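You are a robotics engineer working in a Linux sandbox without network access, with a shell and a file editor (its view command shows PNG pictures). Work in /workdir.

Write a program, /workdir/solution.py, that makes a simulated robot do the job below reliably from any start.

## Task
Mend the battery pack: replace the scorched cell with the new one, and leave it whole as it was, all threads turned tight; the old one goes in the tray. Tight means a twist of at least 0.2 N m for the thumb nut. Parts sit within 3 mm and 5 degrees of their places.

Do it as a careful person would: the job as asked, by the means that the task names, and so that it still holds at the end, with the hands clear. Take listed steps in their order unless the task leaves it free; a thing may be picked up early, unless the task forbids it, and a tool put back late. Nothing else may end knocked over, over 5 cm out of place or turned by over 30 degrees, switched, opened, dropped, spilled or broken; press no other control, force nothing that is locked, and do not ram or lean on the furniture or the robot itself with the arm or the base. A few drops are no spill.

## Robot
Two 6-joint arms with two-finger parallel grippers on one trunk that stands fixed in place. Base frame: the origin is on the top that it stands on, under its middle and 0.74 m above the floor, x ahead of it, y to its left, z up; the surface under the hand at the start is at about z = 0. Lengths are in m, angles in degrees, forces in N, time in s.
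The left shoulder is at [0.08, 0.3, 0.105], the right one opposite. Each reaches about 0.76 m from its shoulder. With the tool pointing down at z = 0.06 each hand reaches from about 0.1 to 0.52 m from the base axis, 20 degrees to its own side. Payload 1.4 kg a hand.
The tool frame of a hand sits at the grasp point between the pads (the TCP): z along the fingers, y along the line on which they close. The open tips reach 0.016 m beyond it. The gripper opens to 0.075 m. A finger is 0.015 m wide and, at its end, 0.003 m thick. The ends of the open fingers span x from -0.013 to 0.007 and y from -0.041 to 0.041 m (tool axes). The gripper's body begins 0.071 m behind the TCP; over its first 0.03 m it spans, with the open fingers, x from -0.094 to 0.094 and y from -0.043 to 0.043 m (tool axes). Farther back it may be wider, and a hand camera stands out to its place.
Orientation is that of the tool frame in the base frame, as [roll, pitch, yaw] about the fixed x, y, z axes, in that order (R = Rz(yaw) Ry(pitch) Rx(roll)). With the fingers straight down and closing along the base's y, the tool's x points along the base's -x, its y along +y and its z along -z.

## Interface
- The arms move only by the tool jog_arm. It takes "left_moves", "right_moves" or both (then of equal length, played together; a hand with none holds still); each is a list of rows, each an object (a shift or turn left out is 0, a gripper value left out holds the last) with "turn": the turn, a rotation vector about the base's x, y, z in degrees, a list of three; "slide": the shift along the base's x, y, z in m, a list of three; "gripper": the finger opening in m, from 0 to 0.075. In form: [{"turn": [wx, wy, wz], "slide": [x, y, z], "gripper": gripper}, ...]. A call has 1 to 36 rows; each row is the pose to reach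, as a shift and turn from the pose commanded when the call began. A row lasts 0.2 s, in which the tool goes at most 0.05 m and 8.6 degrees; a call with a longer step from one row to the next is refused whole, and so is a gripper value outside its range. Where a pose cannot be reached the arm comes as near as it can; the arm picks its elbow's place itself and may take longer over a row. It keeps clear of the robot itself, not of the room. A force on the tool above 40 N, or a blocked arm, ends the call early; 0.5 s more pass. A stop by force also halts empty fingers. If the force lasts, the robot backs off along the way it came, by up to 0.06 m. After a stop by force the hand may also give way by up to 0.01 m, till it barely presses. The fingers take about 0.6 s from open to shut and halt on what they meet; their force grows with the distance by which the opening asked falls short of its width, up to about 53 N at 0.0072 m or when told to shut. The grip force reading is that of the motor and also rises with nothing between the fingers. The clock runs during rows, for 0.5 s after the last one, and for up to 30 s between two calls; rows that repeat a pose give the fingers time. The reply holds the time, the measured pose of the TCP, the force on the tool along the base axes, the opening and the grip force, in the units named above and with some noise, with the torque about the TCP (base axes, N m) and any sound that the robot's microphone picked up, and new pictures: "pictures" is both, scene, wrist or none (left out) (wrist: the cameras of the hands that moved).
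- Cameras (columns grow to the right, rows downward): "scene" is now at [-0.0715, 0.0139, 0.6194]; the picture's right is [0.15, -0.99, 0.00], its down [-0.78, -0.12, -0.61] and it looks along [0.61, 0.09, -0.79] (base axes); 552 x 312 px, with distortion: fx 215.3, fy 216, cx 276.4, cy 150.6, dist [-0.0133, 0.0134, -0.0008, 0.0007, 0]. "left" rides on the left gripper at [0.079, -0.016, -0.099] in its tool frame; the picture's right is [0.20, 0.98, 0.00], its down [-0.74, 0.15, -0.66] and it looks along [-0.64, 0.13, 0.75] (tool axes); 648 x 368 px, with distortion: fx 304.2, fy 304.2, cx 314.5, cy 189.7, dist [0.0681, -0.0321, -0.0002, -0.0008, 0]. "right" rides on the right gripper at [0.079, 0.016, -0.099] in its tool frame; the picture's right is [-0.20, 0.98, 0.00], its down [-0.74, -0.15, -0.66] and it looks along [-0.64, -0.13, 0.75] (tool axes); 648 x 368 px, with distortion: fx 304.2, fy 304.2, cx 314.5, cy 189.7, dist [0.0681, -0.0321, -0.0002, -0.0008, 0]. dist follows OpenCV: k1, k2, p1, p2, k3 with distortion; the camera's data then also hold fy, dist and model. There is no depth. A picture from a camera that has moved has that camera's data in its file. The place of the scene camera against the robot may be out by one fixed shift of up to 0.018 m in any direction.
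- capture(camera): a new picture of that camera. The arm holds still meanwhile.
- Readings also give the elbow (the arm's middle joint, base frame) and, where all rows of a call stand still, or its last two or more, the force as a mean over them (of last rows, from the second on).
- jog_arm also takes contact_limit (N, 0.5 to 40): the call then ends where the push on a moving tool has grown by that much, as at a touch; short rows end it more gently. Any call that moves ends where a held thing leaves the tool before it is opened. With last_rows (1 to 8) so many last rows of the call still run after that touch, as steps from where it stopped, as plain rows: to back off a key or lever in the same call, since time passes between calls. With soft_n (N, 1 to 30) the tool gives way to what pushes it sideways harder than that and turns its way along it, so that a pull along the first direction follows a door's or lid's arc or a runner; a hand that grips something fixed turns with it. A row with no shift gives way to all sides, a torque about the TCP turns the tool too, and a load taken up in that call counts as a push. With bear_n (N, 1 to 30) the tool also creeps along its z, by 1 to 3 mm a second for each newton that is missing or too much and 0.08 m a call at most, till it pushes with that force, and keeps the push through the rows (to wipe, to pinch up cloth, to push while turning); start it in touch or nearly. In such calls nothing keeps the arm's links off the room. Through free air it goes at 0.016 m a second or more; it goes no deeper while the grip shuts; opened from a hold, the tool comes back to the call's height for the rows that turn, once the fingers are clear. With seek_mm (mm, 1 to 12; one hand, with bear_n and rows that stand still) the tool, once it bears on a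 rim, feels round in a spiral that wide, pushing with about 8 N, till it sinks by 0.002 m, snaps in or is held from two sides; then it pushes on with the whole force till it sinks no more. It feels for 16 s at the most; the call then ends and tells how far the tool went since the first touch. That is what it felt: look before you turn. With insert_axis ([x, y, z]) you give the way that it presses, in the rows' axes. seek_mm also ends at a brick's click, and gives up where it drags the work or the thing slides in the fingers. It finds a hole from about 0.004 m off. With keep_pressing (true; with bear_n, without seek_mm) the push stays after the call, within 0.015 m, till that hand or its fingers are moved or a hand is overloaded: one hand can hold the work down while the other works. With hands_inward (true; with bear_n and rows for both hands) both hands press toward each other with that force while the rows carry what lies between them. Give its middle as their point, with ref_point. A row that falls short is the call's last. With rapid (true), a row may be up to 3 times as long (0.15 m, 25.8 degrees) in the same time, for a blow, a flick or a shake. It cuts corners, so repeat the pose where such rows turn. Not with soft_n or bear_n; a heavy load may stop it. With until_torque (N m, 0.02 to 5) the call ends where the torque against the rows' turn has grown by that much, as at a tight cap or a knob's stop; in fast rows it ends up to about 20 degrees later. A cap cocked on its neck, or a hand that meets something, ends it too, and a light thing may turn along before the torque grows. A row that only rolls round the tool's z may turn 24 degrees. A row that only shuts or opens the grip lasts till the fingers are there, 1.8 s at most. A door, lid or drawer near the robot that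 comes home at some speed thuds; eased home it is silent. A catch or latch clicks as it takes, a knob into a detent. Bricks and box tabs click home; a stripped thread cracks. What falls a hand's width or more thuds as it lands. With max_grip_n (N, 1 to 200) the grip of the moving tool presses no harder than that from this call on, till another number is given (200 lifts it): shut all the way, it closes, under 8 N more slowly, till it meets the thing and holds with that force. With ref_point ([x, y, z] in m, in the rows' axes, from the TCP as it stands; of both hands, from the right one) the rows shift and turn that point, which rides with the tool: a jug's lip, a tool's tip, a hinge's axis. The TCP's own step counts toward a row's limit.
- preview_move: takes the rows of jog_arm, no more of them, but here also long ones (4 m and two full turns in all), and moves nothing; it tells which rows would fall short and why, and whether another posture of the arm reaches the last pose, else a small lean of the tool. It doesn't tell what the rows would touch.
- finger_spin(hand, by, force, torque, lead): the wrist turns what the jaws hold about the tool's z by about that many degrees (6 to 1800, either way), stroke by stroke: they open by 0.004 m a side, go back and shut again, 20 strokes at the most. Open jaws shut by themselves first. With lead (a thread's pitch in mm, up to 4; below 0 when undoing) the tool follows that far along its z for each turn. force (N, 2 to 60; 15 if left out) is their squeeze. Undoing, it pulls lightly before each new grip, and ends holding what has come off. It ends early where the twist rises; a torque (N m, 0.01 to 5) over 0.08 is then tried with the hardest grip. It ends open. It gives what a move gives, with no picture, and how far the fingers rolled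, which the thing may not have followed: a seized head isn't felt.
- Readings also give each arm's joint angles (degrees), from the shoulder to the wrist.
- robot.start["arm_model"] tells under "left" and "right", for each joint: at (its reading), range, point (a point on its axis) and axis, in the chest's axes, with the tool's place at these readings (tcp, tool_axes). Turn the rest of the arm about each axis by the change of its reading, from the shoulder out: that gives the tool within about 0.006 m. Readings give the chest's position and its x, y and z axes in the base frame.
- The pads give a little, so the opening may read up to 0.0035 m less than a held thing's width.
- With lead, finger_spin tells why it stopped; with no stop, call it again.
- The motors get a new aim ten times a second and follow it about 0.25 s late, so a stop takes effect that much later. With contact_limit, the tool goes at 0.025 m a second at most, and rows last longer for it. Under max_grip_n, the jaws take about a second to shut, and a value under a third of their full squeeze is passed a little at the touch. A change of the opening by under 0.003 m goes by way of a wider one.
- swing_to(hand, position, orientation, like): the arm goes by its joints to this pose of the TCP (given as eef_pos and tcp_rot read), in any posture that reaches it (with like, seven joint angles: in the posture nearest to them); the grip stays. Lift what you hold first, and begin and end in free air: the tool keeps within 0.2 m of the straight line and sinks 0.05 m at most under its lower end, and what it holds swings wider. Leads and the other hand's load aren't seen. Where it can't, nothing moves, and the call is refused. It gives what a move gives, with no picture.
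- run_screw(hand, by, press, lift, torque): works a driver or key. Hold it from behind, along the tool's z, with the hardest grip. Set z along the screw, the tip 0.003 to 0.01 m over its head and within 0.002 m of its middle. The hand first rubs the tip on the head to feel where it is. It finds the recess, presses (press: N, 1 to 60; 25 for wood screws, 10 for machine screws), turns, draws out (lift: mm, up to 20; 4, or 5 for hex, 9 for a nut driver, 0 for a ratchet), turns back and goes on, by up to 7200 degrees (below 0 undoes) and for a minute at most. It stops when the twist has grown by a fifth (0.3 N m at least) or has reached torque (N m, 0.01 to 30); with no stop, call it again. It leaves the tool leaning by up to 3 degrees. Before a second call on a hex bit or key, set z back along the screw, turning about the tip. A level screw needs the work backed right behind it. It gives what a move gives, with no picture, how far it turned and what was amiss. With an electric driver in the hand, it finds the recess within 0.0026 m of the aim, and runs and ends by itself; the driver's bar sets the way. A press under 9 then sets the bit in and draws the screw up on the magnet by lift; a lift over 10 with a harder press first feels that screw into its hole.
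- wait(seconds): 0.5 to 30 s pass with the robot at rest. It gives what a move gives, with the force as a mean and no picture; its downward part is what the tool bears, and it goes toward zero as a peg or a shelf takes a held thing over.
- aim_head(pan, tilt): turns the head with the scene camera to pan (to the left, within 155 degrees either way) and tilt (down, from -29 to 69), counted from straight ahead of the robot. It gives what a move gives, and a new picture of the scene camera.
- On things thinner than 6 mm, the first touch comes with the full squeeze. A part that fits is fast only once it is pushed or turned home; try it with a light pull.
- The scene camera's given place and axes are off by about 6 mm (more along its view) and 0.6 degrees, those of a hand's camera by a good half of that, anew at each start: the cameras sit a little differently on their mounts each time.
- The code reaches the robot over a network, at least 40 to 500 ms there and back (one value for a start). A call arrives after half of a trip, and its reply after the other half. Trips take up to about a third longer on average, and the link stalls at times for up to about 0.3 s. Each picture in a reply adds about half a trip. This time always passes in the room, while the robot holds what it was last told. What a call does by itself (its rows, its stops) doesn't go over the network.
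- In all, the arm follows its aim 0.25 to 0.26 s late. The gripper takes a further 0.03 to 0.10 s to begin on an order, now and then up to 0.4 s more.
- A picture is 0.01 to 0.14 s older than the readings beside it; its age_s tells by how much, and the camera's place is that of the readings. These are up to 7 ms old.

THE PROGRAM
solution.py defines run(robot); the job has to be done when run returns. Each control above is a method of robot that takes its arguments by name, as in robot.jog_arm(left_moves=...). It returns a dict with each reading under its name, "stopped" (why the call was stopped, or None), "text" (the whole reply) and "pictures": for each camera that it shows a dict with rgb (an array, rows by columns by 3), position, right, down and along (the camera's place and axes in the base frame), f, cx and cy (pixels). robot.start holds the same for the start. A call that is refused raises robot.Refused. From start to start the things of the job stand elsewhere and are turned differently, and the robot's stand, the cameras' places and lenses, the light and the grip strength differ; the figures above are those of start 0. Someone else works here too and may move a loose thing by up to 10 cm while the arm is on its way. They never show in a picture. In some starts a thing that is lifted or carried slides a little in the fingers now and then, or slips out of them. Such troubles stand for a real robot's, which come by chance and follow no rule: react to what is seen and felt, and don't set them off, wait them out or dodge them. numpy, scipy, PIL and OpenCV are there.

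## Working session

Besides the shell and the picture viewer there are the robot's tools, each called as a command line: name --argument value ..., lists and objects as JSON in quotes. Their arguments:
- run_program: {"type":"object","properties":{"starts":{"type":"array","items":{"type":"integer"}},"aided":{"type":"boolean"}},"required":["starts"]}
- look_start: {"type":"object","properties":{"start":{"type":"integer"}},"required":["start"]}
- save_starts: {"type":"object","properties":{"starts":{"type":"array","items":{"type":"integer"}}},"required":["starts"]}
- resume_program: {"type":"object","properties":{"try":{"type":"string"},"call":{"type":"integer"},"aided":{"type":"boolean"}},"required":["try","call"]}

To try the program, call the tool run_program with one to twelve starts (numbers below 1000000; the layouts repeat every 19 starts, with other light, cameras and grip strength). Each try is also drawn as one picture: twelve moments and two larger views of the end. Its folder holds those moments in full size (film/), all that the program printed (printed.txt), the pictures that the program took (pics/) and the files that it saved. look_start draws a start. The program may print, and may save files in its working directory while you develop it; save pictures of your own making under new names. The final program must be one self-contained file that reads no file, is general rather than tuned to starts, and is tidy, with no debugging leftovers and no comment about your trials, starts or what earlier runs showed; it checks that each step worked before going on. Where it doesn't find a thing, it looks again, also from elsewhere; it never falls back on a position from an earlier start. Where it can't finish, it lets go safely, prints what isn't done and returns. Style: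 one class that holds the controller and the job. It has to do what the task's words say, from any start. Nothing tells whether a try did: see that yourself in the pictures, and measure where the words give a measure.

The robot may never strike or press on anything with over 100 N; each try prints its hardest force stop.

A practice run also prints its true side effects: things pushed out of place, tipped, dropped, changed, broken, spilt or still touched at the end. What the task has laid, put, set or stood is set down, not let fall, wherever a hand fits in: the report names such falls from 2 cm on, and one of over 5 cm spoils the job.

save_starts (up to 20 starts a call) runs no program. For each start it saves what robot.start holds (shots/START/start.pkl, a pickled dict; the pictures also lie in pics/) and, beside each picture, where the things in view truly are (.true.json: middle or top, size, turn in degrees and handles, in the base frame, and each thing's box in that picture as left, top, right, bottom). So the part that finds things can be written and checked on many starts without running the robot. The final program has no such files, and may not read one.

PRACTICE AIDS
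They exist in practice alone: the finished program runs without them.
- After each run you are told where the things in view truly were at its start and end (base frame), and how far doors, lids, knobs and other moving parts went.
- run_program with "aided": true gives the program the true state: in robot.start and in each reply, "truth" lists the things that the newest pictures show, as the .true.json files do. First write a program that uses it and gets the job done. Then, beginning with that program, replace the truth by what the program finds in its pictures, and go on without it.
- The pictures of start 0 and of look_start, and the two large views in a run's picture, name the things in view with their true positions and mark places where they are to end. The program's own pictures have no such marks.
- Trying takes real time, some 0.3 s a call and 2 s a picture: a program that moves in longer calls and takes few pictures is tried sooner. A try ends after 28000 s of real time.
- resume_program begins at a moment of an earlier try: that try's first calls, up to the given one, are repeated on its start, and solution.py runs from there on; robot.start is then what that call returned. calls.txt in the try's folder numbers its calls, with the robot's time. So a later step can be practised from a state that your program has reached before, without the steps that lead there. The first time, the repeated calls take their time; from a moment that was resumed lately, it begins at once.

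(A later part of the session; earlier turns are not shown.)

```bash
cd /workdir && sed -n 421,830p src/job.py
```

```text
                return
            if up > -0.7:
                self.fetch(name, grasp(8, [-52, 52]), LYING_GRASPS)
            else:
                self.fetch(name, grasp(-8, [-128, 128]), grasp(-18, np.arange(130, 241, 10)))
                self.change_ends(name)
            self.set_down(self.bench_place(UPRIGHT))
            self.rise(0.04)
            self.locate(name)
        raise RuntimeError(f"the {name} doesn't stay standing")

    def change_ends(self, name):
        """Lays the held cell down and, with the fingers close about it, swings over to its other end."""
        side = np.sign(self.tool()[2, 0])
        grasps = grasp(np.linspace(-8, 8, 13), side * np.linspace(128, 52, 13))
        self.set_down(self.bench_place(turned(Y, side * np.pi / 2), grasps[6:7], grasps[12:]), wider=0.01)
        cell = self.things[name]
        self.follow(self.joints_for(raised(cell.frame, MM) @ grasps))
        self.refine(name)
        self.settle(cell.frame @ grasps[-1], MM)
        self.hold(name, cell.shape, cell.frame)

    def beside_pack(self, tool):
        """The tool shifted out of the row, to the side where it has more room."""
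        tools = pose(np.outer([-0.045, 0.045], self.pack[:3, 1])) @ tool
        return tools[self.rate(tools, ["pack"], 0).argmax()]

    def tray_place(self, tool):
        """The best place for a cell in the tray, if the hand gets there in this grasp."""
        x, y, yaw = combine(np.linspace(-0.04, 0.04, 5), np.linspace(-0.026, 0.026, 5), np.arange(0, 360, 15) * DEG)
        places = self.things["tray"].frame @ flat(x, y, yaw, 36.5 * MM)
        score = self.rate(places @ tool, rise=0.045).clip(None, 0.015) - 0.05 * np.hypot(x, y)
        return places[score.argmax()] if score.max() > 0.003 else None

    def in_tray(self, name):
        place = apply(inverse(self.things["tray"].frame), self.things[name].frame[:3, 3])
        return (np.abs(place[:2]) < TRAY[0, 2:4] - 0.01).all()

    def discard_old_cell(self):
        name = "old cell"
        if name in self.things and self.in_tray(name):
            return
        if name in self.fitted:
            self.take(name, SCORCHED, TOP_GRASPS)
            self.rise(0.032, pace=0.005)
            self.move(self.beside_pack(self.tool()), pace=0.008)
        else:
            self.stand_up(name)
            self.fetch(name, TOP_GRASPS[:1], grasp(18, np.arange(-50, 61, 10)))
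        for _ in range(5):
            place = self.tray_place(inverse(self.held.frame))
            if place is None:
                fitting = [tool for tool in grasp(18, np.arange(20, 61, 10)) if self.tray_place(tool) is not None]
                if not fitting:
                    raise RuntimeError("the tray is out of reach")
                self.park(fitting[1:2] or fitting)
                self.fetch(name, np.array(fitting[1:2] or fitting), TOP_GRASPS[:1])
                continue
            self.travel(raised(place, 0.045) @ inverse(self.held.frame))
            if self.locate("tray"):
                self.set_down(place, 0.045)
                return self.rise(0.04)
        raise RuntimeError("the tray doesn't stay where it is seen")

    def fit_new_cell(self):
        name = "new cell"
        if name in self.fitted:
            return
        self.stand_up(name)
        self.fetch(name, TOP_GRASPS[:1], grasp(18, np.arange(-50, 61, 10)))
        turns = turned(Z, np.array([0, np.pi]))
        turn = turns[slack(self.joints_for(raised(self.seat(name) @ turns, 0.03) @ TOP_GRASPS[0])).argmax()]
        self.hover(lambda: self.beside_pack(raised(self.seat(name) @ turn, 0.032) @ inverse(self.held.frame)))
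        self.move(raised(self.seat(name) @ turn, 0.032) @ inverse(self.held.frame), pace=0.008)
        self.watch_pack()
        self.insert(turn)
        self.rise(0.035)

    # ------------------------------------------------------------ the lid: contact board and spacer together

    def take_lid_off(self):
        if "lid" in self.fitted:
            self.take("lid", LID, LID_GRASPS)
            self.rise(0.04, pace=0.004)
            self.park()

    def fit_lid(self):
        if "lid" in self.fitted:
            return
        fitting = slack(self.joints_for(raised(self.seat("lid") @ LID_GRASPS, 0.04))) > 2
        self.fetch("lid", LID_GRASPS[fitting], grasp(5, *combine(np.arange(-20, 41, 10), [0, 180])))
        self.hover(lambda: self.beside_pack(raised(self.seat("lid"), 0.042) @ inverse(self.held.frame)))
        self.move(raised(self.seat("lid"), 0.04) @ inverse(self.held.frame), pace=0.008)
        self.watch_pack()
        self.insert(UPRIGHT)
        self.rise(0.035)

    # ------------------------------------------------------------ the nuts

    def at_nut(self, post, height, roll):
        """The tool round a nut that stands so many mm above its seat, with the last joint at roll degrees."""
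        return self.over(self.on_pack(POSTS[post], NUT_SEAT + 23.5 + height), roll * DEG)

    def nut_height(self, post):
        return np.clip(PITCH * self.undone[post] / 360, 0, THREAD)

    def count_turn(self, post, begin, end):
        """Notes that a nut is turned with the last joint going from one roll to another."""
        yaws = np.unwrap(heading(self.at_nut(post, 0, np.linspace(begin, end, 4))))
        self.undone[post] += 0.992 * (yaws[-1] - yaws[0]) / DEG
        self.fitted[f"nut {post}"] = lifted(NUT, POSTS[post], NUT_SEAT + self.nut_height(post))

    def reach_nut(self, post, roll):
        """Lowers the open fingers round a nut."""
        self.hover(lambda: self.at_nut(post, 20, roll), grip=0.034)
        self.settle(self.at_nut(post, 20, roll), 3 * MM, 1)
        self.move(self.at_nut(post, self.nut_height(post), roll))
        self.settle(self.at_nut(post, self.nut_height(post), roll), tries=1)

    def keep_to_nut(self, post, roll):
        """Sees that the open fingers stand round a nut, whose pack may have shifted."""
        for _ in range(3):
            goal = self.at_nut(post, self.nut_height(post), roll)
            miss = np.linalg.norm(difference(goal, self.tool())[:3])
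            if miss < 0.0065:
                return self.settle(goal, 3.5 * MM, 1)
            self.rise(0.02)
            self.reach_nut(post, roll)
        raise RuntimeError(f"the fingers don't get round the nut {post}")

    def twirl(self, post, turn, push=0):
        """One stroke that turns a loose nut to the left by up to so many degrees, aimed so many mm too deep.

        The fingers then let go and swing back round the nut, over the terminals.
        """
        begin = np.sign(turn) * ROLL
        end = begin - 2 * ROLL * np.clip(turn / STROKE, -1, 1)
        self.keep_to_nut(post, begin)
        self.count_turn(post, begin, end)
        height = self.nut_height(post)
        forth = self.joints_for(self.at_nut(post, height - push, begin + (end - begin) * EASE))
        back = self.joints_for(self.at_nut(post, height + (6 - height) * HUMP, end + (begin - end) * EASE))
        if not self.follow(0.022, forth, 0.036, back, rapid=True):
            raise RuntimeError(f"the hand was stopped at a nut ({self.reply['stopped']})")
        self.unsettle(0.001, 0.7)
        if not (self.watch_pack() or self.watch_pack(0.04)):
            raise RuntimeError("the pack has shifted under the hand")

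    def came_off(self):
        """Whether the nut in the fingers is seen to have risen from the pack, rather than lifting it."""
        self.unsettle(0.004, 5)
        found = self.fit_pack(self.look(), self.pack, 0.04)
        lift = (inverse(found.frame) @ self.tool() @ self.held.frame)[2, 3] / MM - NUT_SEAT - THREAD
        return lift > 5 and found.support > 0.42

    def draw_nut(self, post, turn):
        """Undoes a nut by so many degrees in one grip and lifts it; if it doesn't come off, lets it go again.

        A nut that jams against the top of its thread is turned back in.
        """
        name, height = f"nut {post}", self.nut_height(post)
        rolls = np.linspace(ROLL, ROLL - 2 * ROLL * turn / STROKE, 21)
        self.keep_to_nut(post, ROLL)
        self.count_turn(post, ROLL, rolls[-1])
        self.hold(name, NUT, raised(self.seat(name), (height - THREAD) * MM))
        jammed = not self.follow(self.joints_for(self.at_nut(post, THREAD, rolls[1:])), rapid=True, until_torque=0.08)
        self.rise(0.014, pace=0.003)
        if self.came_off():
            return True
        self.held, self.fitted[name] = None, lifted(NUT, POSTS[post], NUT_SEAT + THREAD)
        self.move(self.at_nut(post, THREAD, self.joints()[5] / DEG), pace=0.004)
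        self.release(0.011)
        self.rise(0.016)
        if jammed:
            self.undone[post] = FREE_TURN
            self.reach_nut(post, -ROLL)
            self.twirl(post, -170, push=3)
            self.rise(0.016)
        return False

    def take_nut_off(self, post):
        """Undoes a nut by count, and on until it can be lifted off, and parks it."""
        if f"nut {post}" not in self.fitted:
            return
        self.bring_pack_near(0.003)
        for least in (0, 120, 120, 120, 120, 120):
            self.reach_nut(post, ROLL)
            while self.undone[post] < FREE_TURN - 200:
                self.twirl(post, FREE_TURN - 170 - self.undone[post])
            if self.draw_nut(post, np.clip(FREE_TURN + 66 - self.undone[post], least, STROKE)):
                self.rise(0.01, pace=0.005)
                self.watch_pack(0.04)
                return self.park()
        raise RuntimeError(f"the nut {post} doesn't come off")

    def fit_nut(self, post):
        name, self.undone[post] = f"nut {post}", FREE_TURN
        if name in self.fitted:
            return
        self.fetch(name, grasp(10.5)[None], grasp(10.5, np.arange(-30, 41, 10)))
        turns = turned(Z, np.pi * (1 - post) + np.radians([-40, 40, -90, 90, 180]))
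        fitting = self.rate(raised(self.seat(name) @ turns, 0.02) @ grasp(10.5), ["pack"], 0.003) > 0.008
        turn = turns[fitting.argmax()]
        self.hover(lambda: raised(self.seat(name) @ turn, 0.026) @ inverse(self.held.frame))
        self.insert(turn)
        self.rise(0.022)

    def run_nut_down(self, post):
        """Turns a nut down its thread, by count, to somewhat above its seat."""
        if self.undone[post] > 100:
            self.bring_pack_near(0.003)
            self.reach_nut(post, -ROLL)
            while self.undone[post] > 100:
                self.twirl(post, 50 - self.undone[post], push=3 * (self.undone[post] > FREE_TURN - 400))
            self.rise(0.02)

    def braced(self, post, tool):
        """The joints' aim with which the tool, at a frame round a nut, presses the pack to the bench through it.

        As far as the fingers close along the pack, they also bear toward its far end, whose friction counts most.
        """
        end, along = np.sign(POSTS[post]), tool[:3, 0] @ self.pack[:3, 1]
        force = self.pack[:3, :3] @ (BRACING * [end * along ** 2, end * along ** 2, 1])
        tilt = -end * along * X
        joints = self.joints_for(tool @ shifted(z=13 * MM) @ pose(turn=rotation(TILT * tilt)) @ shifted(z=-13 * MM))
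        arms = levers(self.foot + self.shift, joints + self.offsets, self.on_pack(POSTS[post], NUT_SEAT + 10))
        return joints + np.r_[force, tool[:3, :3] @ tilt * TILTING] @ arms / STIFFNESS

    def wrench(self, post, roll, pieces, place):
        """From a roll of the wrist on, turns a braced nut to the right by so many times 30 degrees.

        It ends where the camera sees the pack slide along: the nut then resists with more than the bench's
        friction, and the pack is turned back by it, toward a place. Gives the degrees that the pack slid.
        """
        def play(path):
            if not self.follow(path, touch=True):
                raise RuntimeError(f"the hand was stopped at a nut ({self.reply['stopped']})")

        self.reach_nut(post, roll)
        self.keep_to_nut(post, roll)
        tools = self.at_nut(post, 0.5, roll) @ turned(Z, np.arange(-2, 6 * pieces + 1) * 5 * DEG)
        free, braced = self.joints_for(tools), np.array([self.braced(post, tool) for tool in tools])
        if abs(self.grip(0) + 0.0015 - 2 * NUT[0, 2]) > 0.004:
            raise RuntimeError(f"the fingers missed the nut {post}")
        play(np.linspace(free[2], braced[2], 8)[1:])
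        for now in range(8, len(tools), 6):
            play(braced[now - 5:now + 1])
            before = self.pack
            self.unsettle(0.006, 10)
            if not self.watch_pack(0.04):
                raise RuntimeError("the pack can't be made out from the nut")
            slid = difference(before, self.pack)[5] / DEG
            if slid > 8:
                break
        play(np.linspace(braced[now], free[now], 6)[1:])
        back = round(difference(place, self.pack)[5] / DEG / 5) + 1
        if slid > 8 and back > 0:
            play(free[:now][::-1][:back])
            self.pack = flat(*before[:2, 3], heading(place))
            self.unsettle(0.006, 4)
        self.release(0.011)
        self.rise(0.02)
        return slid

    def tighten_nut(self, post):
        """Turns a nut to its seat, and on, with the fingers along the pack, until the pack slides twice instead."""
        self.bring_pack_near(0.005)
        place, rolls, slides = self.pack, np.arange(12 - ROLL, ROLL - 26, 2), []
        if not any(self.wrench(post, rolls[0], 7, place) > 8 for _ in range(6)):
            raise RuntimeError(f"the nut {post} doesn't reach its seat")
        while len(slides) < 2 or min(slides[-2:]) < 15:
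            if len(slides) == 10:
                raise RuntimeError(f"the nut {post} doesn't get tight")
            midway = self.at_nut(post, 0, rolls) @ turned(Z, 15 * DEG)
            slides.append(self.wrench(post, rolls[np.abs(midway[:, :3, 1] @ self.pack[:3, 0]).argmax()], 1, place))

    # ------------------------------------------------------------ the job

    def choose_arm(self):
        """Surveys the bench and takes the arm that has to stretch least."""
        def stretch(side):
            places = np.array([self.surveyed[name].frame[:3, 3] for name in ("pack", "pack", "tray", "new cell")])
            return ((np.hypot(*(places - self.foot_of(side)).T[:2]) - 0.38).clip(0) ** 2).sum()

        self.survey()
        self.use(min(("left", "right"), key=stretch))
        self.pack = self.surveyed["pack"].frame
        self.note_survey(np.zeros(3))
        self.look(calibrate=True)

    def note_survey(self, error):
        self.things = {name: Record(shape=thing.shape, frame=pose(error) @ thing.frame)
                       for name, thing in self.surveyed.items()
                       if name in ("tray", "new cell") or name != "pack" and thing.score > 0.3}

    def get_bearings(self):
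        """Looks at the pack from three sides to learn the arm's errors and which cell is scorched."""
        self.slot = self.scorched_slot(self.seek_pack())
        self.survey()
        error = (self.pack - self.surveyed["pack"].frame)[:3, 3]
        self.note_survey(error * (np.linalg.norm(error) < 0.04))
        for tool in self.viewpoints(self.on_pack(0, 60), 0.08)[1:]:
            self.travel(tool)
            view = self.look(calibrate=True)
            found = self.fit_pack(view, self.pack, 0.025)
            if found.support > 0.6:
                self.register(view, found)
                self.slot = self.scorched_slot(view) if self.slot is None else self.slot
        if self.slot is None:
            raise RuntimeError("no cell can be told as the scorched one")
        for name in ("tray", "new cell"):
            if self.surveyed[name].score < 0.3:
                self.locate(name)
        del self.fitted[f"cell {self.slot}"]
        self.fitted["old cell"] = lifted(SCORCHED, SLOTS[self.slot], CELL_SEAT)
        cell = self.things["new cell"]
        cell.shape, cell.frame = for_slot(CELL, self.slot), cell.frame @ turned(Y, np.pi * self.slot)

    def check_pack(self):
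        """Draws the hand clear and sees that the pack stands whole, with no nut left above the board."""
        view = self.seek_pack()
        for post in (0, 1):
            name = f"nut {post}"
            seat, rest = self.seat(name), [(shape, self.pack) for part, shape in self.fitted.items() if part != name]
            found = best_of((fit(view, NUT, seat, spread(0.5, 0.5, 6, 0.2, 0.2, 0.1), rest, start=raised(seat, depth))
                             for depth in np.linspace(-THREAD, 0, 3) * MM), 0.9)
            if found.support > 0.7 and difference(found.frame, seat)[2] > -THREAD / 2 * MM and found.count > 25:
                raise RuntimeError(f"the {name} stands above the board")

    def find_fallen(self, name):
        """Finds a part that has slipped from the fingers: in its seat, if it fell over that, or on the bench."""
        thing, seat = self.things[name], self.seat(name)
        below = thing.frame
        if np.linalg.norm(difference(below, seat)[:2]) < 0.015:
            for tool in self.viewpoints(seat[:3, 3], 0.08):
                self.travel(tool, grip=0.075)
                thing.frame = seat
                found, thing.frame = self.refine(name), below
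                if found.support > 0.6 and found.count > 25 and abs(difference(found.frame, seat)[2]) < 0.004:
                    self.fitted[name] = lifted(self.things.pop(name).shape, *self.berth(name)[:2])
                    return
        if not self.in_tray(name):
            self.locate(name)

    def recover(self):
        """Gets the hand free and empty after a step has failed, and finds what has slipped from it."""
        if self.held:
            self.rise(0.015)
            self.park()
        else:
            self.release(0.01 * (self.reading("grasp_force") > 5))
            self.rise(np.clip(0.14 - self.tool()[2, 3], 0, 0.04))
        if self.lost in self.things:
            self.find_fallen(self.lost)
        self.lost = None

    def attempt(self, step, *arguments):
        for tries_left in (4, 3, 2, 1, 0):
            try:
                if tries_left < 4:
                    self.recover()
                return step(*arguments)
            except self.troubles as trouble:
                if not tries_left:
                    raise
                print(f"Trying again: {trouble}")

    def give_up(self):
        """Leaves the hand empty and clear, as far as that can be done safely."""
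        self.lost = None
        try:
            self.recover()
        except self.troubles as trouble:
            print(f"The hand can't get clear: {trouble}")

    def mend(self):
        steps = [("survey the bench", self.choose_arm),
                 ("find the scorched cell", self.get_bearings),
                 ("bring the pack within reach", self.bring_pack_near),
                 ("stand the new cell the right way up", self.stand_up, "new cell"),
                 ("take off the first nut", self.take_nut_off, 0),
                 ("take off the second nut", self.take_nut_off, 1),
                 ("take off the board and spacer", self.take_lid_off),
                 ("put the scorched cell in the tray", self.discard_old_cell),
                 ("fit the new cell", self.fit_new_cell),
                 ("fit the spacer and board", self.fit_lid),
                 ("fit the first nut", self.fit_nut, 0),
                 ("run the first nut down", self.run_nut_down, 0),
                 ("fit the second nut", self.fit_nut, 1),
                 ("run the second nut down", self.run_nut_down, 1),
                 ("tighten the first nut", self.tighten_nut, 0),
                 ("tighten the second nut", self.tighten_nut, 1),
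                 ("put the pack back in its place", self.put_pack_back),
                 ("check the pack", self.check_pack)]
        for number, (_, *step) in enumerate(steps):
            try:
                self.attempt(*step)
            except self.troubles as trouble:
                self.give_up()
                print(f"Stopped, as {trouble}. Not done: {', '.join(step[0] for step in steps[number:])}.")
                return
        print("The pack is mended.")
```

```bash
cd /workdir && cat src/ctrl.py src/devbase.py src/model.py
```

```text
def finger_edges(gap):
    """The outline of both fingers' ends as the hand's camera sees it, in the tool's frame."""
    points, ways = [], []
    for side in (-1, 1):
        corners = (FINGER + [0, gap / 2, 0]) * [1, side, 1]
        for first, count in ((0, 30), (1, 5), (3, 16), (4, 24)):
            span = corners[first + 1] - corners[first]
            points.append(corners[first] + np.linspace(0.12, 0.88, count)[:, None] * span)
            ways.append(np.tile(-side * span / np.linalg.norm(span), (count, 1)))
    points = np.vstack(points)
    return Record(points=points, ways=np.vstack(ways),
                  paints=np.repeat([[TABLE], [BLACK]], len(points), 1))


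class PackMender:
    """Drives one arm, by sight of its hand camera, through the exchange of the cell."""

    def __init__(self, robot):
        self.robot, self.reply = robot, robot.start
        self.troubles = RuntimeError, ValueError, robot.Refused
        self.pack = self.home = self.slot = self.held = self.lost = self.aim = None
        self.fitted = {"base": BASE, "lid": lifted(LID, 0, LID_SEAT)}
        self.fitted.update({f"nut {k}": lifted(NUT, x, NUT_SEAT) for k, x in enumerate(POSTS)})
        self.fitted.update({f"cell {k}": lifted(for_slot(CELL, k), x, CELL_SEAT) for k, x in enumerate(SLOTS)})
        self.things, self.surveyed, self.undone = {}, {}, [0, 0]
        self.use("right")

    # ------------------------------------------------------------ the arm

    def use(self, side):
        """Takes this arm as the working one, knowing nothing yet of its errors."""
        self.side, self.foot = side, self.foot_of(side)
        self.offsets, self.play, self.shift = np.zeros(6), np.zeros(6), np.zeros(3)
        ties = np.eye(12)
        ties[6:9, :6] = -levers(self.foot, self.joints(), self.reading("eef_pos"))[:3]
        sizes = np.r_[np.radians([0.01, 0.8, 0.8, 3, 2, 3]), 0.002, 0.002, 0.002, 0.05, 0.05, 0.5]
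        self.doubt = ties @ np.diag(sizes ** 2) @ ties.T
        self.mount = inverse(self.read_tool(side)) @ camera_frame(self.robot.start["pictures"][side])
        self.mount_doubt = np.diag(spread(4, 4, 4, 0.4, 0.4, 0.4) ** 2)

    def foot_of(self, side):
        return np.array(self.reply["chest position"]) + [0.06, 0.3 if side == "left" else -0.3, 0]

    def call(self, control, **arguments):
        self.reply = {**self.reply, **getattr(self.robot, control)(**arguments)}
        return self.reply

    def reading(self, name):
        return self.reply[f"{self.side}_{name}"]

    def read_tool(self, side):
        turn = Rotation.from_euler("xyz", self.reply[f"{side}_tcp_rot"], degrees=True)
        return pose(self.reply[f"{side}_eef_pos"], turn.as_matrix())

    def joints(self):
        return backward(self.foot, self.read_tool(self.side))

    def tool_at(self, joints):
        return forward(self.foot + self.shift, joints + self.offsets + self.play)

    def tool(self):
        """Where the tool truly is, as far as the pictures have told."""
        return self.tool_at(self.joints())

    def joints_for(self, tool):
        return backward(self.foot + self.shift, tool) - self.offsets - self.play

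    def over(self, place, roll):
        """The tool pointing down at places, with the arm's last joint at these angles."""
        yaw = np.arctan2(place[..., 1] - self.foot[1], place[..., 0] - self.foot[0]) - roll
        for _ in range(4):
            yaw = yaw + np.nan_to_num(self.joints_for(pose(place) @ downward(yaw))[..., 5] - roll)
        return pose(place) @ downward(yaw)

    def eased(self, tool):
        """The tool leaned outward about its tip as far as the wrist needs."""
        out = tool[:3, 3] - self.foot
        tools = turned(np.cross(out, Z) / np.hypot(*out[:2]), np.arange(0, 60, 2) * DEG) @ pose(turn=tool[:3, :3])
        tools[:, :3, 3] = tool[:3, 3]
        return tools[np.argmax(slack(self.joints_for(tools)) > 0)]

    def follow(self, *parts, grip=None, touch=False, **options):
        """Plays paths of joint angles, each led by the joints' friction, and openings between them.

        After a path that ends in touch, the next one starts from its aim, not from where the tool is.
        """
        last = aim = self.joints() if self.aim is None else self.aim
        start, rows = forward(self.foot, last), []
        longest = np.array([0.048, 0.147]) * (3 if options.get("rapid") else 1)
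        for part in parts:
            if np.isscalar(part):
                rows.append((rows[-1][0] if rows else np.zeros(6), part))
                continue
            steps = np.diff(part, axis=0, prepend=[last])
            lead = FRICTION * np.tanh(steps * len(part) ** 0.5 / (0.12 * DEG))
            for goal in list(part + lead) + [part[-1] + lead[-1], part[-1]]:
                step = difference(forward(self.foot, goal), forward(self.foot, aim))
                count = int((np.linalg.norm(step.reshape(2, 3), axis=1) / longest).max()) + 1
                rows += [(difference(tool, start), grip)
                         for tool in forward(self.foot, np.linspace(aim, goal, count + 1)[1:])]
                aim, grip = goal, None
            last = part[-1]
        done, self.aim = np.zeros(6), None
        for first in range(0, len(rows), 36):
            moves = []
            for shift, opening in rows[first:first + 36]:
                turn = rotvec(rotation(shift[3:]) @ rotation(done[3:]).T)
                moves.append({"slide": (shift[:3] - done[:3]).tolist(), "turn": (turn / DEG).tolist()})
                if opening is not None:
                    moves[-1]["gripper"] = opening
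            done = shift
            stopped = self.call("jog_arm", **{f"{self.side}_moves": moves}, **options)["stopped"]
            if self.held and self.reading("finger_gap") < self.held.gap - 0.006:
                self.lose()
            if stopped:
                return False
        self.aim = last if touch else None
        return True

    def line(self, begin, end, pace=0.015):
        """Joint angles that take the tool straight from one frame to another."""
        step = difference(end, begin)
        count = int(max(np.linalg.norm(step[:3]) / pace, np.linalg.norm(step[3:]) / (6 * DEG))) + 1
        return self.joints_for(np.array([nudged(begin, step * (k + 1) / count) for k in range(count)]))

    def arc(self, begin, end):
        """Joint angles that lead evenly from one posture to another."""
        tools = forward(self.foot, np.linspace(begin, end, 9))
        steps = np.array([difference(b, a) for a, b in zip(tools, tools[1:])]).reshape(-1, 2, 3)
        count = int(8 * (np.linalg.norm(steps, axis=2) / [0.03, 7 * DEG]).max()) + 1
        return np.linspace(begin, end, count + 1)[1:]

    def move(self, goal, pace=0.015, **options):
        path = self.line(self.tool(), goal, pace)
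        if slack(path).min() < -2:
            raise RuntimeError("a place is out of the arm's reach")
        if not self.follow(path, **options):
            raise RuntimeError(f"the hand was stopped ({self.reply['stopped']})")

    def settle(self, goal, within=0.7 * MM, tries=2):
        """Works off what friction has left between the tool and its goal."""
        for _ in range(tries):
            miss = difference(goal, self.tool())
            if np.linalg.norm(miss[:3]) < within and np.linalg.norm(miss[3:]) < within / 0.08:
                break
            self.move(goal)

    def grip(self, width, force=200):
        self.follow(width, width, max_grip_n=force, touch=self.aim is not None)
        return self.reading("finger_gap")

    # ------------------------------------------------------------ keeping clear

    def obstacles(self):
        """The (shape, frame) bodies that stand on the bench, the robot's own included, by name."""
        bodies = {name: (thing.shape if name == "tray" else bounds(thing.shape), thing.frame)
                  for name, thing in self.things.items()}
        if "leaflet" in bodies:
            bodies["wall"] = WALL, self.things["leaflet"].frame @ inverse(LEANING)
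        return {**bodies, "pack": (bounds(BASE), self.pack), "stand": (STAND, np.eye(4)),
                "idle hand": (IDLE_HAND, self.read_tool("left" if self.side == "right" else "right"))}

    def room(self, frames, points, ignore=()):
        """For each frame, how near the points that it carries come to anything."""
        cloud = scatter(frames, points)
        return np.min([distance(shape, apply(inverse(frame), cloud)).min(-1)
                       for name, (shape, frame) in self.obstacles().items() if name not in ignore], axis=0)

    def arm_room(self, tools, points=HULL, ignore=()):
        """The same for the tool at these frames, and for the forearm behind it."""
        forearm = links(self.foot, self.joints_for(tools))[2]
        return np.fmin(self.room(tools, points, ignore),
                       self.room(forearm, np.outer([0, 0.5, 1], FOREARM), ["stand"]) - 0.05)

    def rate(self, tools, ignore=(), rise=0.025):
        """How well the hand fits in at each of these frames: its room in m, negative if it doesn't."""
        margin = np.minimum(slack(self.joints_for(tools)), slack(self.joints_for(raised(tools, rise))))
        score = np.full(len(tools), -1.0)
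        fits = margin > 1
        fits[fits] = scatter(tools[fits], HULL[HULL[:, 2] < -0.03])[..., 2].min(-1) > 0.008
        score[fits] = self.arm_room(tools[fits], HULL, ignore).clip(None, 0.04) * (margin[fits] / 8).clip(0.5, 1)
        return score

    def routes(self, goal):
        """Yields ways to a goal, in parts of joint angles: first the plain ones, then ones by random detours."""
        start, dice = self.tool(), np.random.default_rng(0)
        heights = (0, 0.05, 0.08, 0.11, 0.14, 0.17, 0.2)
        for detour, height in zip(*combine(range(30), heights)):
            tops = [self.eased(raised(tool, max(0, height - tool[2, 3]))) for tool in (start, goal)]
            high = self.joints_for(np.array(tops))
            middle = self.tool_at(high.mean(0))
            if detour == 0:
                vias = []
            elif detour == 1:
                vias = [self.joints_for(self.eased(pose((tops[0] + tops[1])[:3, 3] / 2, middle[:3, :3])))]
            else:
                vias = [(high.mean(0) + dice.normal(size=6) * np.radians([15, 15, 20, 20, 20, 20])).clip(*LIMITS)]
            stops = [high[0], *vias, high[1]]
            if np.isfinite(stops).all():
                parts = [self.line(start, tops[0], 0.025)] if height > start[2, 3] else []
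                parts += [np.vstack([self.arc(a, b) for a, b in zip(stops, stops[1:])])]
                parts += [self.line(tops[1], goal, 0.025)] if height > goal[2, 3] else []
                if slack(np.vstack(parts)).min() > -2:
                    yield parts

    def travel(self, goal, **options):
        """Takes the hand, and what it holds, to a goal on the way that keeps best clear."""
        def room(joints):
            tools = self.tool_at(joints)
            return np.minimum(self.arm_room(tools, points), scatter(tools, points)[..., 2].min(-1) + 0.01)

        self.play = np.zeros(6)
        if slack(self.joints_for(goal)) < -1:
            raise RuntimeError("a place is out of the arm's reach")
        points = HULL if self.held is None else np.vstack([HULL, apply(self.held.frame, skin(self.held.shape))])
        at_ends = room(np.array([self.joints(), self.joints_for(goal)])).min()
        best = Record(cost=np.inf, room=-np.inf)
        for number, parts in enumerate(self.routes(goal)):
            path = np.vstack([self.joints(), *parts])
            rooms = room(np.linspace(path[:-1], path[1:], 3)[1:])
            cost = (30 * np.exp(-rooms / 0.006) + 200 * np.exp(-rooms / 0.002)).sum() + len(path) + 2 * len(parts)
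            if cost < best.cost:
                best = Record(cost=cost, room=rooms.min(), parts=parts)
            if number > 12 and best.room > min(at_ends - MM, 0.015):
                break
        if best.room < min(at_ends, 0.003) - 0.003:
            raise RuntimeError("the arm finds no way to a place")
        if not self.follow(*best.parts, **options):
            raise RuntimeError(f"the hand was stopped on its way ({self.reply['stopped']})")

    # ------------------------------------------------------------ the hand's camera

    def look(self, calibrate=False):
        """A picture of the hand's camera, with the fingers masked out."""
        view = develop(self.call("capture", camera=self.side)["pictures"][self.side], self.mount)
        gap = self.reading("finger_gap")
        if calibrate:
            self.calibrate(view, gap)
        for hull in (FINGER[:5], np.vstack([FINGER[[0, 4, 5]], FINGER_ROOT])):
            for side in (-1, 1):
                hide(view, (hull + [0, gap / 2, 0]) * [1, side, 1])
        hide(view, (CARRIAGE - [0, gap / 2, 0]) * [1, -1 if self.side == "left" else 1, 1])
        view.frame = self.tool() @ self.mount
        return view

    def calibrate(self, view, gap):
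        """Learns from the fingers' outline how the camera sits on the hand."""
        found = fit(view, None, np.eye(4), self.mount_doubt, edges=finger_edges(gap),
                    reaches=(26, 18, 12, 8, 5, 3, 2, 2))
        if found.support > 0.6:
            self.mount = view.frame = inverse(found.frame) @ self.mount
            self.mount_doubt = np.linalg.inv(np.linalg.inv(self.mount_doubt) + found.certainty)

    def bearing(self, state, play=1.0):
        """How the arm's errors, the pack's place and the joints' play bear on the pack as seen, and their doubt."""
        posture = self.foot + self.shift + state[6:9], self.joints() + self.offsets + state[:6] + state[12:]
        pack = nudged(self.pack, LEVEL @ state[9:12])
        turns = -levers(*posture, pack[:3, 3])
        return Record(camera=forward(*posture) @ self.mount, pack=pack, doubt=block_diag(self.doubt, play * np.diag(PLAY ** 2)),
                      slopes=np.hstack([turns, -np.eye(6, 3), LEVEL, turns]))

    def pack_doubt(self):
        """How far the pack may appear from where it is believed to be."""
        now = self.bearing(np.zeros(18))
        return now.slopes @ now.doubt @ now.slopes.T

    def register(self, view, found):
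        """Kalman step: a fit of the pack corrects the arm's errors and the pack's place.

        A surprising height or tilt is put down to passing play, a surprising place to the pack having moved.
        """
        seen, state = inverse(view.frame) @ found.frame, np.zeros(18)
        noise = np.linalg.inv(found.certainty + np.diag(spread(20, 20, 20, 9, 9, 9) ** -2))
        miss, doubt = difference(self.bearing(state).camera @ seen, self.pack), self.pack_doubt() + noise
        upright, level = (miss[k] @ np.linalg.solve(doubt[k][:, k], miss[k]) for k in ([2, 3, 4], [0, 1, 5]))
        if level > 16 + upright:
            self.unsettle(np.hypot(*miss[:2]), miss[5] / DEG)
        for _ in range(3):
            now = self.bearing(state, max(1, upright / 6) ** 2)
            gain = now.doubt @ now.slopes.T @ np.linalg.inv(now.slopes @ now.doubt @ now.slopes.T + noise)
            state = gain @ (difference(now.camera @ seen, now.pack) + now.slopes @ state)
        self.doubt = (now.doubt - gain @ now.slopes @ now.doubt)[:12, :12]
        self.offsets, self.shift, self.play = self.offsets + state[:6], self.shift + state[6:9], state[12:]
        self.pack = nudged(self.pack, LEVEL @ state[9:12])
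        view.frame = self.tool() @ self.mount

    def unsettle(self, shift, turn):
        """The pack may have moved by about so much."""
        self.doubt[9:, 9:] += np.diag([shift, shift, turn * DEG]) ** 2

    def pack_shape(self):
        return np.vstack(list(self.fitted.values()))

    def load(self):
        """What the hand holds, as a list of (shape, frame) bodies."""
        return [(self.held.shape, self.tool() @ self.held.frame)] if self.held else []

    def scenery(self, without=None):
        """The pack and the loose things, as a list of (shape, frame) bodies."""
        return [(self.pack_shape(), self.pack)] + [(thing.shape, thing.frame)
                                                   for name, thing in self.things.items() if name != without]



import pickle, time, os, sys
np.set_printoptions(precision=2, suppress=True, linewidth=200)
def show(d): return np.r_[d[:3]*1000,np.degrees(d[3:])].round(1)
class Dev(PackMender):
    def __init__(s, robot):
        s.log=[]; s.views=[]; s.n=0; s.t0=time.time(); s.true=robot.start.get('truth',[])
        super().__init__(robot)
    def call(s, control, **k):
        r=super().call(control, **k); s.n+=1
        extra=[l for l in r['text'].split('\n') if l and not l.startswith(('left_','right_','chest','head','time_s','taken')) and 'joints allow' not in l and 'truth' not in l[:10]]
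        if extra or r['stopped']: print('   !!',s.n,r['stopped'],[e[:160] for e in extra])
        s.log.append((s.n,control,k,{a:b for a,b in r.items() if a not in('pictures','text')}))
        if control=='capture': s.truth()
        return r
    def tag(s): return '#%d t=%.0f r=%.0f'%(s.n,s.reply['time_s'],time.time()-s.t0)
    def st(s,tag=''):
        t=s.tool(); print(s.tag(),tag,'tool',(t[:3,3]*1000).round(1),'F',s.reading('contact_force'),s.reading('ft_torque'),'gap',s.reading('finger_gap'),s.reading('grasp_force'))
    def move(s,g,*a,**k):
        try: super().move(g,*a,**k)
        finally: print(s.tag(),'touch' if k.get('touch') else 'move',(g[:3,3]*1000).round(1),'miss',show(difference(g,s.tool())),'F',s.reading('contact_force'))
    def travel(s,g,**k):
        r=super().travel(g,**k); print(s.tag(),'travel to',(g[:3,3]*1000).round(),np.degrees(s.joints()).round(),'room %.0f'%(s.last_room*1000),'miss',show(difference(g,s.tool()))); return r
    def grip(s,*a,**k):
        r=super().grip(*a,**k); s.st('grip %.3f'%a[0]); return r
    def look(s,*a,**k):
        v=super().look(*a,**k); p=s.reply['pictures'][s.side]
        s.views.append(dict(n=s.n,pic={**p,'rgb':cv2.imencode('.png',p['rgb'])[1]},seen=np.packbits(v.seen),frame=v.frame.copy(),mount=s.mount.copy(),pack=s.pack,joints=s.joints(),gap=s.reading('finger_gap'),side=s.side,truth=s.reply.get('truth'),offsets=s.offsets.copy(),shift=s.shift.copy(),play=s.play.copy(),fitted=dict(s.fitted),things=pickle.loads(pickle.dumps(s.things)),held=pickle.loads(pickle.dumps(s.held))))
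        return v
    def truth(s):
        now=[(t['name'].split()[-1] if t['name']!='scorched cell' else 'old',*[int(round(c*1000)) for c in t['centre']],int(t['yaw']),int(t['tilt'])) for t in s.reply.get('truth',[]) if 'centre' in t]
        known=s.__dict__.setdefault('known',[])
        near=lambda a,b: a[0]==b[0] and max(abs(a[i]-b[i]) for i in(1,2,3,5))<2 and (abs(a[4]-b[4])<3 or a[0] in('cell','old'))
        new=[t for t in now if not any(near(t,k) for k in known)]; known[:]=[k for k in known if not any(k[0]==t[0] and abs(k[1]-t[1])+abs(k[2]-t[2])<12 for t in new)]+new
        if new: print('    truth',' '.join('%s(%d,%d,%d y%d t%d)'%t for t in new))
    def state(s): return {k:v for k,v in s.__dict__.items() if k not in('robot','reply','log','views','t0','marks','troubles')}
    def mark(s,name):
        s.__dict__.setdefault('marks',{})[name]=pickle.dumps(s.state()); print(s.tag(),'MARK',name)
    def save(s): s.mark('end'); pickle.dump(dict(log=s.log,views=s.views,marks=s.marks),open('log.pkl','wb'))
    def attempt(s,step,*a):
        s.mark(' '.join([step.__name__]+list(map(str,a)))); return super().attempt(step,*a)
    def register(s,v,f):
        d=show(difference(f.frame,s.pack)); super().register(v,f)
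        print(s.tag(),'pack %.2f'%f.support,f.count,d,'off',np.degrees(s.offsets[1:]).round(1),'at',(s.pack[:2,3]*1000).round(1),np.degrees(heading(s.pack)).round(1))
    def fit_pack(s,*a,**k):
        f=super().fit_pack(*a,**k)
        if f.support<=0.66: print(s.tag(),'pack poor %.2f'%f.support,f.count,show(difference(f.frame,s.pack)))
        return f
    def inspect(s,v):
        b=s.held.frame; f=super().inspect(v); print(s.tag(),'in hand',s.held.name,'%.2f'%f.support,f.count,show(difference(s.held.frame,b)),(s.held.frame[:3,3]*1000).round(1)); return f
    def refine(s,name):
        b=s.things[name].frame; f=super().refine(name); print(s.tag(),'refine',name,'%.2f'%f.support,f.count,show(difference(f.frame,b))); return f
    def nut(s,tag):
        s.call('capture',camera=s.side); T=s.reply.get('truth',[])
        n=[t for t in T if 'nut' in t['name']]; b=[t for t in T if 'base' in t['name'] or 'board' in t['name']]
        if b: s.byaw=b[0]['yaw']
        if n:
            n=min(n,key=lambda t:np.linalg.norm(np.array(t['centre'])-s.tool()[:3,3]))
            print('>>',tag,'nut z %.1f rel %.0f'%(n['centre'][2]*1000,(n['yaw']-s.byaw+180)%360-180),'base %.0f'%s.byaw,'undone',np.round(s.undone))
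    def wrench(s,post,roll,pieces,place):
        try: r=super().wrench(post,roll,pieces,place); print('>> wrench',post,roll,pieces,'slid',round(r))
        except RuntimeError as e: print('>> wrench',post,roll,str(e)[:70],'stop'); raise
        if s.true: s.nuts('')
        return r
    def watch_pack(s,*a):
        if sys._getframe(1).f_code.co_name=='wrench': t=s.tool(); print('   >',s.tag(),'z %.1f'%(t[2,3]*1000),'F',s.reading('contact_force'),'T',s.reading('ft_torque'),'gap',s.reading('finger_gap'),'across %.0f'%np.degrees(np.arcsin(abs(t[:3,1]@s.pack[:3,1]))))
        return super().watch_pack(*a)
    def nuts(s,tag):
        T={}
        for cam in ('scene',s.side):
            for t in s.robot.capture(camera=cam).get('truth',[]):
                if 'nut' in t['name']: T[int(np.argmin([np.linalg.norm(s.on_pack(x,83)-t['centre']) for x in POSTS]))]=t
                if 'base' in t['name'] or 'board' in t['name'] and 'b' not in T: T['b']=t
            s.n+=1
        if 'b' in T: b=T['b']; print('>>   ',tag,'rel',['%.0f'%((T[k]['yaw']-b['yaw']+180)%360-180) if k in T else '?' for k in(0,1)],'pack',np.round(np.array(b['centre'])*1000),'yaw %.1f tilt %.1f'%(b['yaw'],b['tilt']))
    def came_off(s):
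        r=super().came_off(); print(s.tag(),'came_off',r,'lift %.1f support %.2f'%s.last_off,'undone',np.round(s.undone)); return r
    def sight(s,v,name,span=0.025):
        b=s.things[name].frame; r=super().sight(v,name,span); f=s.last_fit; print(s.tag(),'sight',name,'WIDE'*(not span),r,'%.2f'%f.support,f.count,show(difference(f.frame,b)),'at',(f.frame[:3,3]*1000).round(1)); return r
    def seen_nut(s,f,seat): print('>> nut height %.1f support %.2f'%(difference(f.frame,seat)[2]*1000+THREAD,f.support),f.count)
    def survey(s):
        super().survey(); print(s.tag(),'survey',' '.join('%s %.2f (%d,%d y%d)'%(k,t.score,*t.frame[:2,3]*1000,heading(t.frame)/DEG) for k,t in s.surveyed.items()))
    def scorched_slot(s,v):
        r=super().scorched_slot(v); print('    slot',r,s.last_colours); return r


# ---------------------------------------------------------------- what the parts look like

TABLE, BLACK, METAL, GREEN, TEAL, ORANGE, RED, BROWN, WOOD, SLEEVE, PAPER, MIRROR = range(12)
# Per paint: log brightness, log red/green and log blue/green, all against the grey bench.
PAINT = np.array([[0, 0, 0], [-1.1, 0, 0], [0, 0, 0], [-0.75, -0.8, -0.5], [-0.6, -0.95, -0.05],
                  [-0.35, 0.7, -0.75], [-0.5, 1.15, -0.1], [-1.0, 0.3, -0.35], [0, 0.25, -0.5],
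                  [-0.7, -0.6, -0.1], [0.3, 0.04, -0.05], [-0.2, 0, 0]])
LEEWAY = np.array([[0.5, 0.15, 0.15], [0.55, 0.2, 0.2], [0.6, 0.15, 0.15], [0.6, 0.3, 0.25],
                   [0.6, 0.4, 0.2], [0.6, 0.25, 0.35], [0.6, 0.35, 0.25], [0.5, 0.25, 0.25],
                   [0.5, 0.15, 0.25], [0.6, 0.7, 0.3], [0.25, 0.1, 0.1], [0.8, 0.15, 0.15]])
HUES = np.array([1, 1.5, 1.5])


def block(x, y, length, width, foot, top, paint):
    return [x * MM, y * MM, length * MM / 2, width * MM / 2, foot * MM, top * MM, paint, 0]


def rod(x, y, diameter, foot, top, paint):
    return [x * MM, y * MM, diameter * MM / 2, diameter * MM / 2, foot * MM, top * MM, paint, 1]
```

```bash
cd /workdir && cat src/shapes.py; cat tmp/lg.sh; head -c 5000 runs/041_start56/log.txt
```

```text
def lifted(shape, x, z):
    return np.array(shape) + np.array([x, 0, 0, 0, z, z, 0, 0]) * MM


def upended(shape):
    return shape[:, [0, 1, 2, 3, 5, 4, 6, 7]] * [1, 1, 1, 1, -1, -1, 1, 1]


def for_slot(cell, slot):
    """The cells stand in series: every other one has its red end down."""
    return upended(cell) if slot % 2 else cell


def bounds(shape):
    """One block that holds the whole shape."""
    low, high = (shape[:, :2] - shape[:, 2:4]).min(0), (shape[:, :2] + shape[:, 2:4]).max(0)
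    return np.array([[*(low + high) / 2, *(high - low) / 2, shape[:, 4].min(), shape[:, 5].max(), 0, 0]])


def distance(shape, points):
    """How far points lie outside a shape; negative inside."""
    nearest = np.inf
    for x, y, a, b, foot, top, _, is_round in shape:
        u, v, w = np.abs(points[..., 0] - x), np.abs(points[..., 1] - y), points[..., 2]
        gaps = ([np.hypot(u, v) - a] if is_round else [u - a, v - b]) + [np.maximum(foot - w, w - top)]
        gaps = np.array(gaps)
        nearest = np.minimum(nearest, np.linalg.norm(gaps.clip(0), axis=0) + gaps.max(0).clip(None, 0))
    return nearest


def skin(shape):
    """Points spread over the block that holds a shape."""
    x, y, a, b, foot, top = bounds(shape)[0, :6]
    spans = [np.linspace(low, high, int((high - low) / 0.03) + 2)
             for low, high in ((x - a, x + a), (y - b, y + b), (foot, top))]
    return np.stack(combine(*spans), -1)


def resting(shape, tilt):
    """The frame of a shape that rests on the bench at the origin, tilted so."""
    return raised(tilt, -apply(tilt, skin(shape))[:, 2].min())


def on_bench(x, y):
    """Whether places lie on the bench in front of the arms."""
    return (x > 0.09) & (np.abs(y) < 0.28 + 0.3 * x)


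def scatter(frames, points):
    """The points as each of many frames holds them."""
    return points @ np.swapaxes(frames[..., :3, :3], -1, -2) + frames[..., None, :3, 3]


# The pack's frame: origin on the bench under its middle, x from the red end on. Sizes in mm.
SLOTS, POSTS = (np.arange(6) - 2.5) * 23, (-82, 82)
CELL_SEAT, LID_SEAT, NUT_SEAT, STUD_TOP, SOCKET, THREAD, PITCH = 38.5, 60.5, 75, 93.5, 23.5, 5.8, 1
BASE = np.array([block(0, 0, 195.4, 51.8, 0, 6, BLACK), block(0, 0, 143, 24.7, 6, 29.5, BLACK),
                 block(-94, 0, 4, 44, 6, 6.2, RED)] + [rod(x, 0, 12.8, 6, 60.3, METAL) for x in POSTS]
                + [rod(x, 0, 5.8, 60.3, 93.5, METAL) for x in POSTS])
LID = lifted([block(0, 0, 179, 26.7, 60.5, 73, ORANGE), block(0, 0, 181.3, 26.7, 73, 75, GREEN),
              block(0, 3, 43.8, 16.5, 75, 87.6, BLACK), block(-54.1, 2.5, 12.7, 12.7, 75, 83.6, RED),
              block(54.1, 2.5, 12.7, 12.7, 75, 83.6, BLACK)]
             + [rod(x, 2.5, 5, 83.6, 85, METAL) for x in (-54.1, 54.1)]
             + [block(x, -9, 33, 5, 75, 75.2, METAL) for x in (-23, 23)]
             + [block(x, y, 6, 4, 75, 76, BLACK) for x in (-34.7, 34.7) for y in (-0.9, 7.1)], 0, -LID_SEAT)
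NUT = np.array([rod(0, 0, 25.2, 4.7, 14.2, METAL), rod(0, 0, 12, 0, 4.7, METAL),
                rod(0, 0, 25.2, 14.2, 14.3, MIRROR), rod(0, 0, 6.8, 14.3, 14.4, BLACK)])
CELL = np.array([rod(0, 0, 18, -32.5, 21.5, TEAL), rod(0, 0, 18, 21.5, 32.5, RED),
                 rod(0, 0, 14, -32.6, -32.5, MIRROR), rod(0, 0, 8, 32.5, 33, MIRROR)])
SCORCHED = np.array([rod(0, 0, 18, -32.5, 32.5, BROWN)])
TRAY = np.array([block(0, 0, 130, 100, 0, 4, RED)] + [block(x, 0, 3, 100, 4, 35, RED) for x in (-63.5, 63.5)]
                + [block(0, y, 130, 3, 4, 35, RED) for y in (-48.5, 48.5)])
HOLDER = np.array([block(0, 0, 224, 56, 0, 4, WOOD), block(0, 0, 216, 32, 4, 24, WOOD)])
LEAFLET = np.array([block(0, 148, 420, 297, -4, 0, PAPER)] + [block(*print_, 0, 0.1, BLACK) for print_ in (
    (-28, 70, 112, 44), (122, 67, 132, 34), (-149, 184, 80, 14), (-48, 210, 54, 22))]
                   + [block(55, 212, 74, 14, 0, 0.1, ORANGE)])
LEANING = turned(X, 63 * DEG)
WALL = np.array([block(0, 185, 1600, 100, 0, 900, BLACK)])
STAND = np.array([rod(0, 0, 60, 0, 620, BLACK), block(0, 0, 100, 100, 0, 10, BLACK)]
                 + [rod(60, y, 100, 0, 300, BLACK) for y in (-300, 300)]
                 + [block(60, y, 70, 200, 0, 8, BLACK) for y in (-300, 300)])
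IDLE_HAND = np.array([block(-43, 0, 104, 130, -230, 16, BLACK), block(60, 0, 104, 80, -140, -85, BLACK)])

UPRIGHT, FLIP = np.eye(4), turned(Y, np.pi)
CELL_RESTS = [raised(UPRIGHT, 32.5 * MM), raised(FLIP, 32.5 * MM), raised(turned(Y, np.pi / 2), 9 * MM)]
ALL_ROUND = turned(Z, np.arange(0, 360, 15) * DEG)

TOP_GRASPS = grasp(21.5, 0, np.array([0, 180]))
LYING_GRASPS = grasp(*combine([0, -16, 16], [-128, -109, -90, -71, -52, 52, 71, 90, 109, 128]))
LID_GRASPS = grasp(5, 0, np.array([0, 180]), np.array([20, -20]))

# Turning a nut, in degrees: its whole thread, the wrist's roll to each side, and the turn of one full stroke.
FREE_TURN, ROLL, STROKE = 2160, 110, 236
EASE = np.cumsum([1, 2] + [3] * 7 + [2, 1]) / 27
HUMP = np.minimum(1, np.minimum(4 * EASE, 6 * (1 - EASE)))
# Bracing the pack through a nut at its +x end: the force in N, and the hand's tilt with its moment in N m.
BRACING, TILT, TILTING = np.array([-2, 1.3, -17]), 2 * DEG, 0.65

# Per kind of loose thing: the paint to seek it by, and the ways it can rest.
KINDS = {"tray": (RED, [UPRIGHT]), "pack": (GREEN, [UPRIGHT]), "holder": (WOOD, [UPRIGHT]),
         "new": (TEAL, CELL_RESTS), "old": (BROWN, CELL_RESTS[::2]), "lid": (GREEN, [UPRIGHT]),
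         "nut": (METAL, [UPRIGHT])}

# A finger's outline in the tool's frame, y counted outward from its pad, and the hand's bulk.
FINGER = np.array([[-39.6, 1.35, -23.7], [-6.1, -0.55, 13], [7.6, 0.2, 16], [6.25, 2.6, 15.8],
                   [6.35, 7.45, -11.85], [6.6, 24, -51.8]]) * MM
FINGER_ROOT = np.array([[-85, 4, -70], [-85, 26, -70], [7, 4, -63], [7, 26, -63]]) * MM
CARRIAGE = np.array([[x, y, z] for x in (10, -40) for y in (-24, 38) for z in (-64, -70)]) * MM
HULL = np.array(
    [[x, y * half, z] for z, back, front, half, count in (
        (16, -6, 7, 22, 2), (0, -18, 7, 24, 3), (-16, -33, 7, 28, 3), (-34, -50, 7, 36, 4),
        (-52, -70, 7, 45, 5), (-71, -94, 10, 47, 5), (-85, 95, 95, 40, 1), (-104, -90, 112, 45, 7),
        (-135, -85, 85, 40, 5), (-170, -85, -5, 40, 2), (-205, -85, -5, 40, 2))
     for x in np.linspace(back, front, count) for y in (-1, 0, 1)]) * MM
# lg.sh run from to
awk -v a=$2 -v b=$3 '/^#/{n=substr($1,2)+0} n>=a && n<=b' /workdir/runs/$1/log.txt | grep -v "stops so far" | sed 's/t=[0-9]* r=[0-9]* //; s/  */ /g; s/\[ /[/g; s/ \]/]/g; s/off \[[^]]*\]//' | cut -c1-${4:-150}
#0 t=0 r=0 MARK choose_arm
#1 t=0 r=23 survey tray 0.92 (548,160 y50) pack 0.56 (324,-56 y-108) holder 0.74 (500,303 y48) leaflet 0.59 (353,-388 y-35) new cell 0.61 (403,135 y0)
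#2 t=0 r=26 MARK get_bearings
#3 t=8 r=28 travel to [324.  47. 139.] [-38.   9.  94.  59. -23.  48.] room 29 miss [ 1.1 -2.7  2.5 -0.6 -0.4 -0.4]
#4 t=8 r=37 pack 0.89 604 [ 0.   0.  -0.9  0.5  0.6  0. ] off [-0.2 -0.  -0.4 -0.3  0.7] at [330.9 -57.2] -110.6
    slot 3 [ 0.59  0.63  0.68 -0.08  0.61  0.62]
#5 t=8 r=58 survey tray 0.92 (548,160 y50) pack 0.56 (324,-56 y-108) holder 0.74 (500,303 y48) leaflet 0.59 (353,-388 y-35) new cell 0.61 (403,135 y0)
#6 t=16 r=61 travel to [305.  38. 130.] [-43.   4. 101.  49. -16.  28.] room 13 miss [ 0.4  2.7 -1.   0.5  0.3  0.6]
#7 t=16 r=68 pack 0.86 613 [ 1.   0.1 -0.1  0.4 -0.3  0.1] off [-0.4 -0.  -0.7 -0.  -0.5] at [332.4 -57.2] -109.4
#8 t=20 r=70 travel to [356.  38. 130.] [-35.  21.  79.  70. -27.  67.] room 13 miss [-0.8 -1.6 -2.6 -0.1  0.6 -0.7]
#9 t=20 r=79 pack 0.89 493 [ 0.1  0.5  0.5 -0.2  0.1 -0. ] off [-0.4 -0.  -0.8  0.2 -0.9] at [333.1 -57.1] -109.0
#9 t=20 r=79 MARK bring_pack_near
Trying again: there is no better place for the pack
#10 t=26 r=100 grip 0.075 tool [357.1  38.8 132.8] F [-2.6, 1.6, -2.1] [-0.01, -0.06, 0.05] gap 0.0747 0.0
#11 t=27 r=101 move [357.1  38.8 140. ] miss [-0.5 -0.  -0.5  0.   0.1  0.1] F [-3.8, 2.1, -1.1]
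Trying again: there is no better place for the pack
#12 t=31 r=121 grip 0.075 tool [357.8  38.7 140.6] F [-4.4, 1.3, -1.7] [0.02, -0.08, 0.01] gap 0.0747 0.1
#13 t=32 r=122 move [357.8  38.7 140.6] miss [ 0.  -0.  -0.1 -0.  -0.  -0. ] F [-4.3, 1.8, -1.9]
Trying again: there is no better place for the pack
#14 t=36 r=136 grip 0.075 tool [358.   38.7 140.8] F [-2.8, 1.8, -2.0] [0.04, -0.06, 0.01] gap 0.0747 0.1
#15 t=38 r=137 move [358.   38.7 140.8] miss [ 0.   0.1 -0.   0.   0.1 -0. ] F [-3.7, 0.4, -2.0]
Trying again: there is no better place for the pack
#16 t=41 r=143 grip 0.075 tool [358.2  38.7 140.8] F [-2.9, 1.0, -1.5] [0.0, -0.06, 0.05] gap 0.0747 0.0
#17 t=42 r=144 move [358.2  38.7 140.8] miss [0. 0. 0. 0. 0. 0.] F [-2.8, 1.4, -0.6]
#18 t=46 r=153 grip 0.075 tool [358.4  38.6 140.9] F [-3.0, 1.7, -2.0] [0.02, -0.05, 0.04] gap 0.0747 0.1
#19 t=48 r=154 move [358.4  38.6 140.9] miss [0. 0. 0. 0. 0. 0.] F [-3.7, 1.1, -1.7]
Stopped, as there is no better place for the pack. Not done: bring the pack within reach, stand the new cell the right way up, take off the first nut, take off the second nut, take off the board and spacer, put the scorched cell in the tray, fit the new cell, fit the spacer and board, fit the first nut, run the first nut down, fit the second nut, run the second nut down, tighten the first nut, tighten the second nut, put the pack back in its place, check the pack.
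#19 t=48 r=154 MARK end
```

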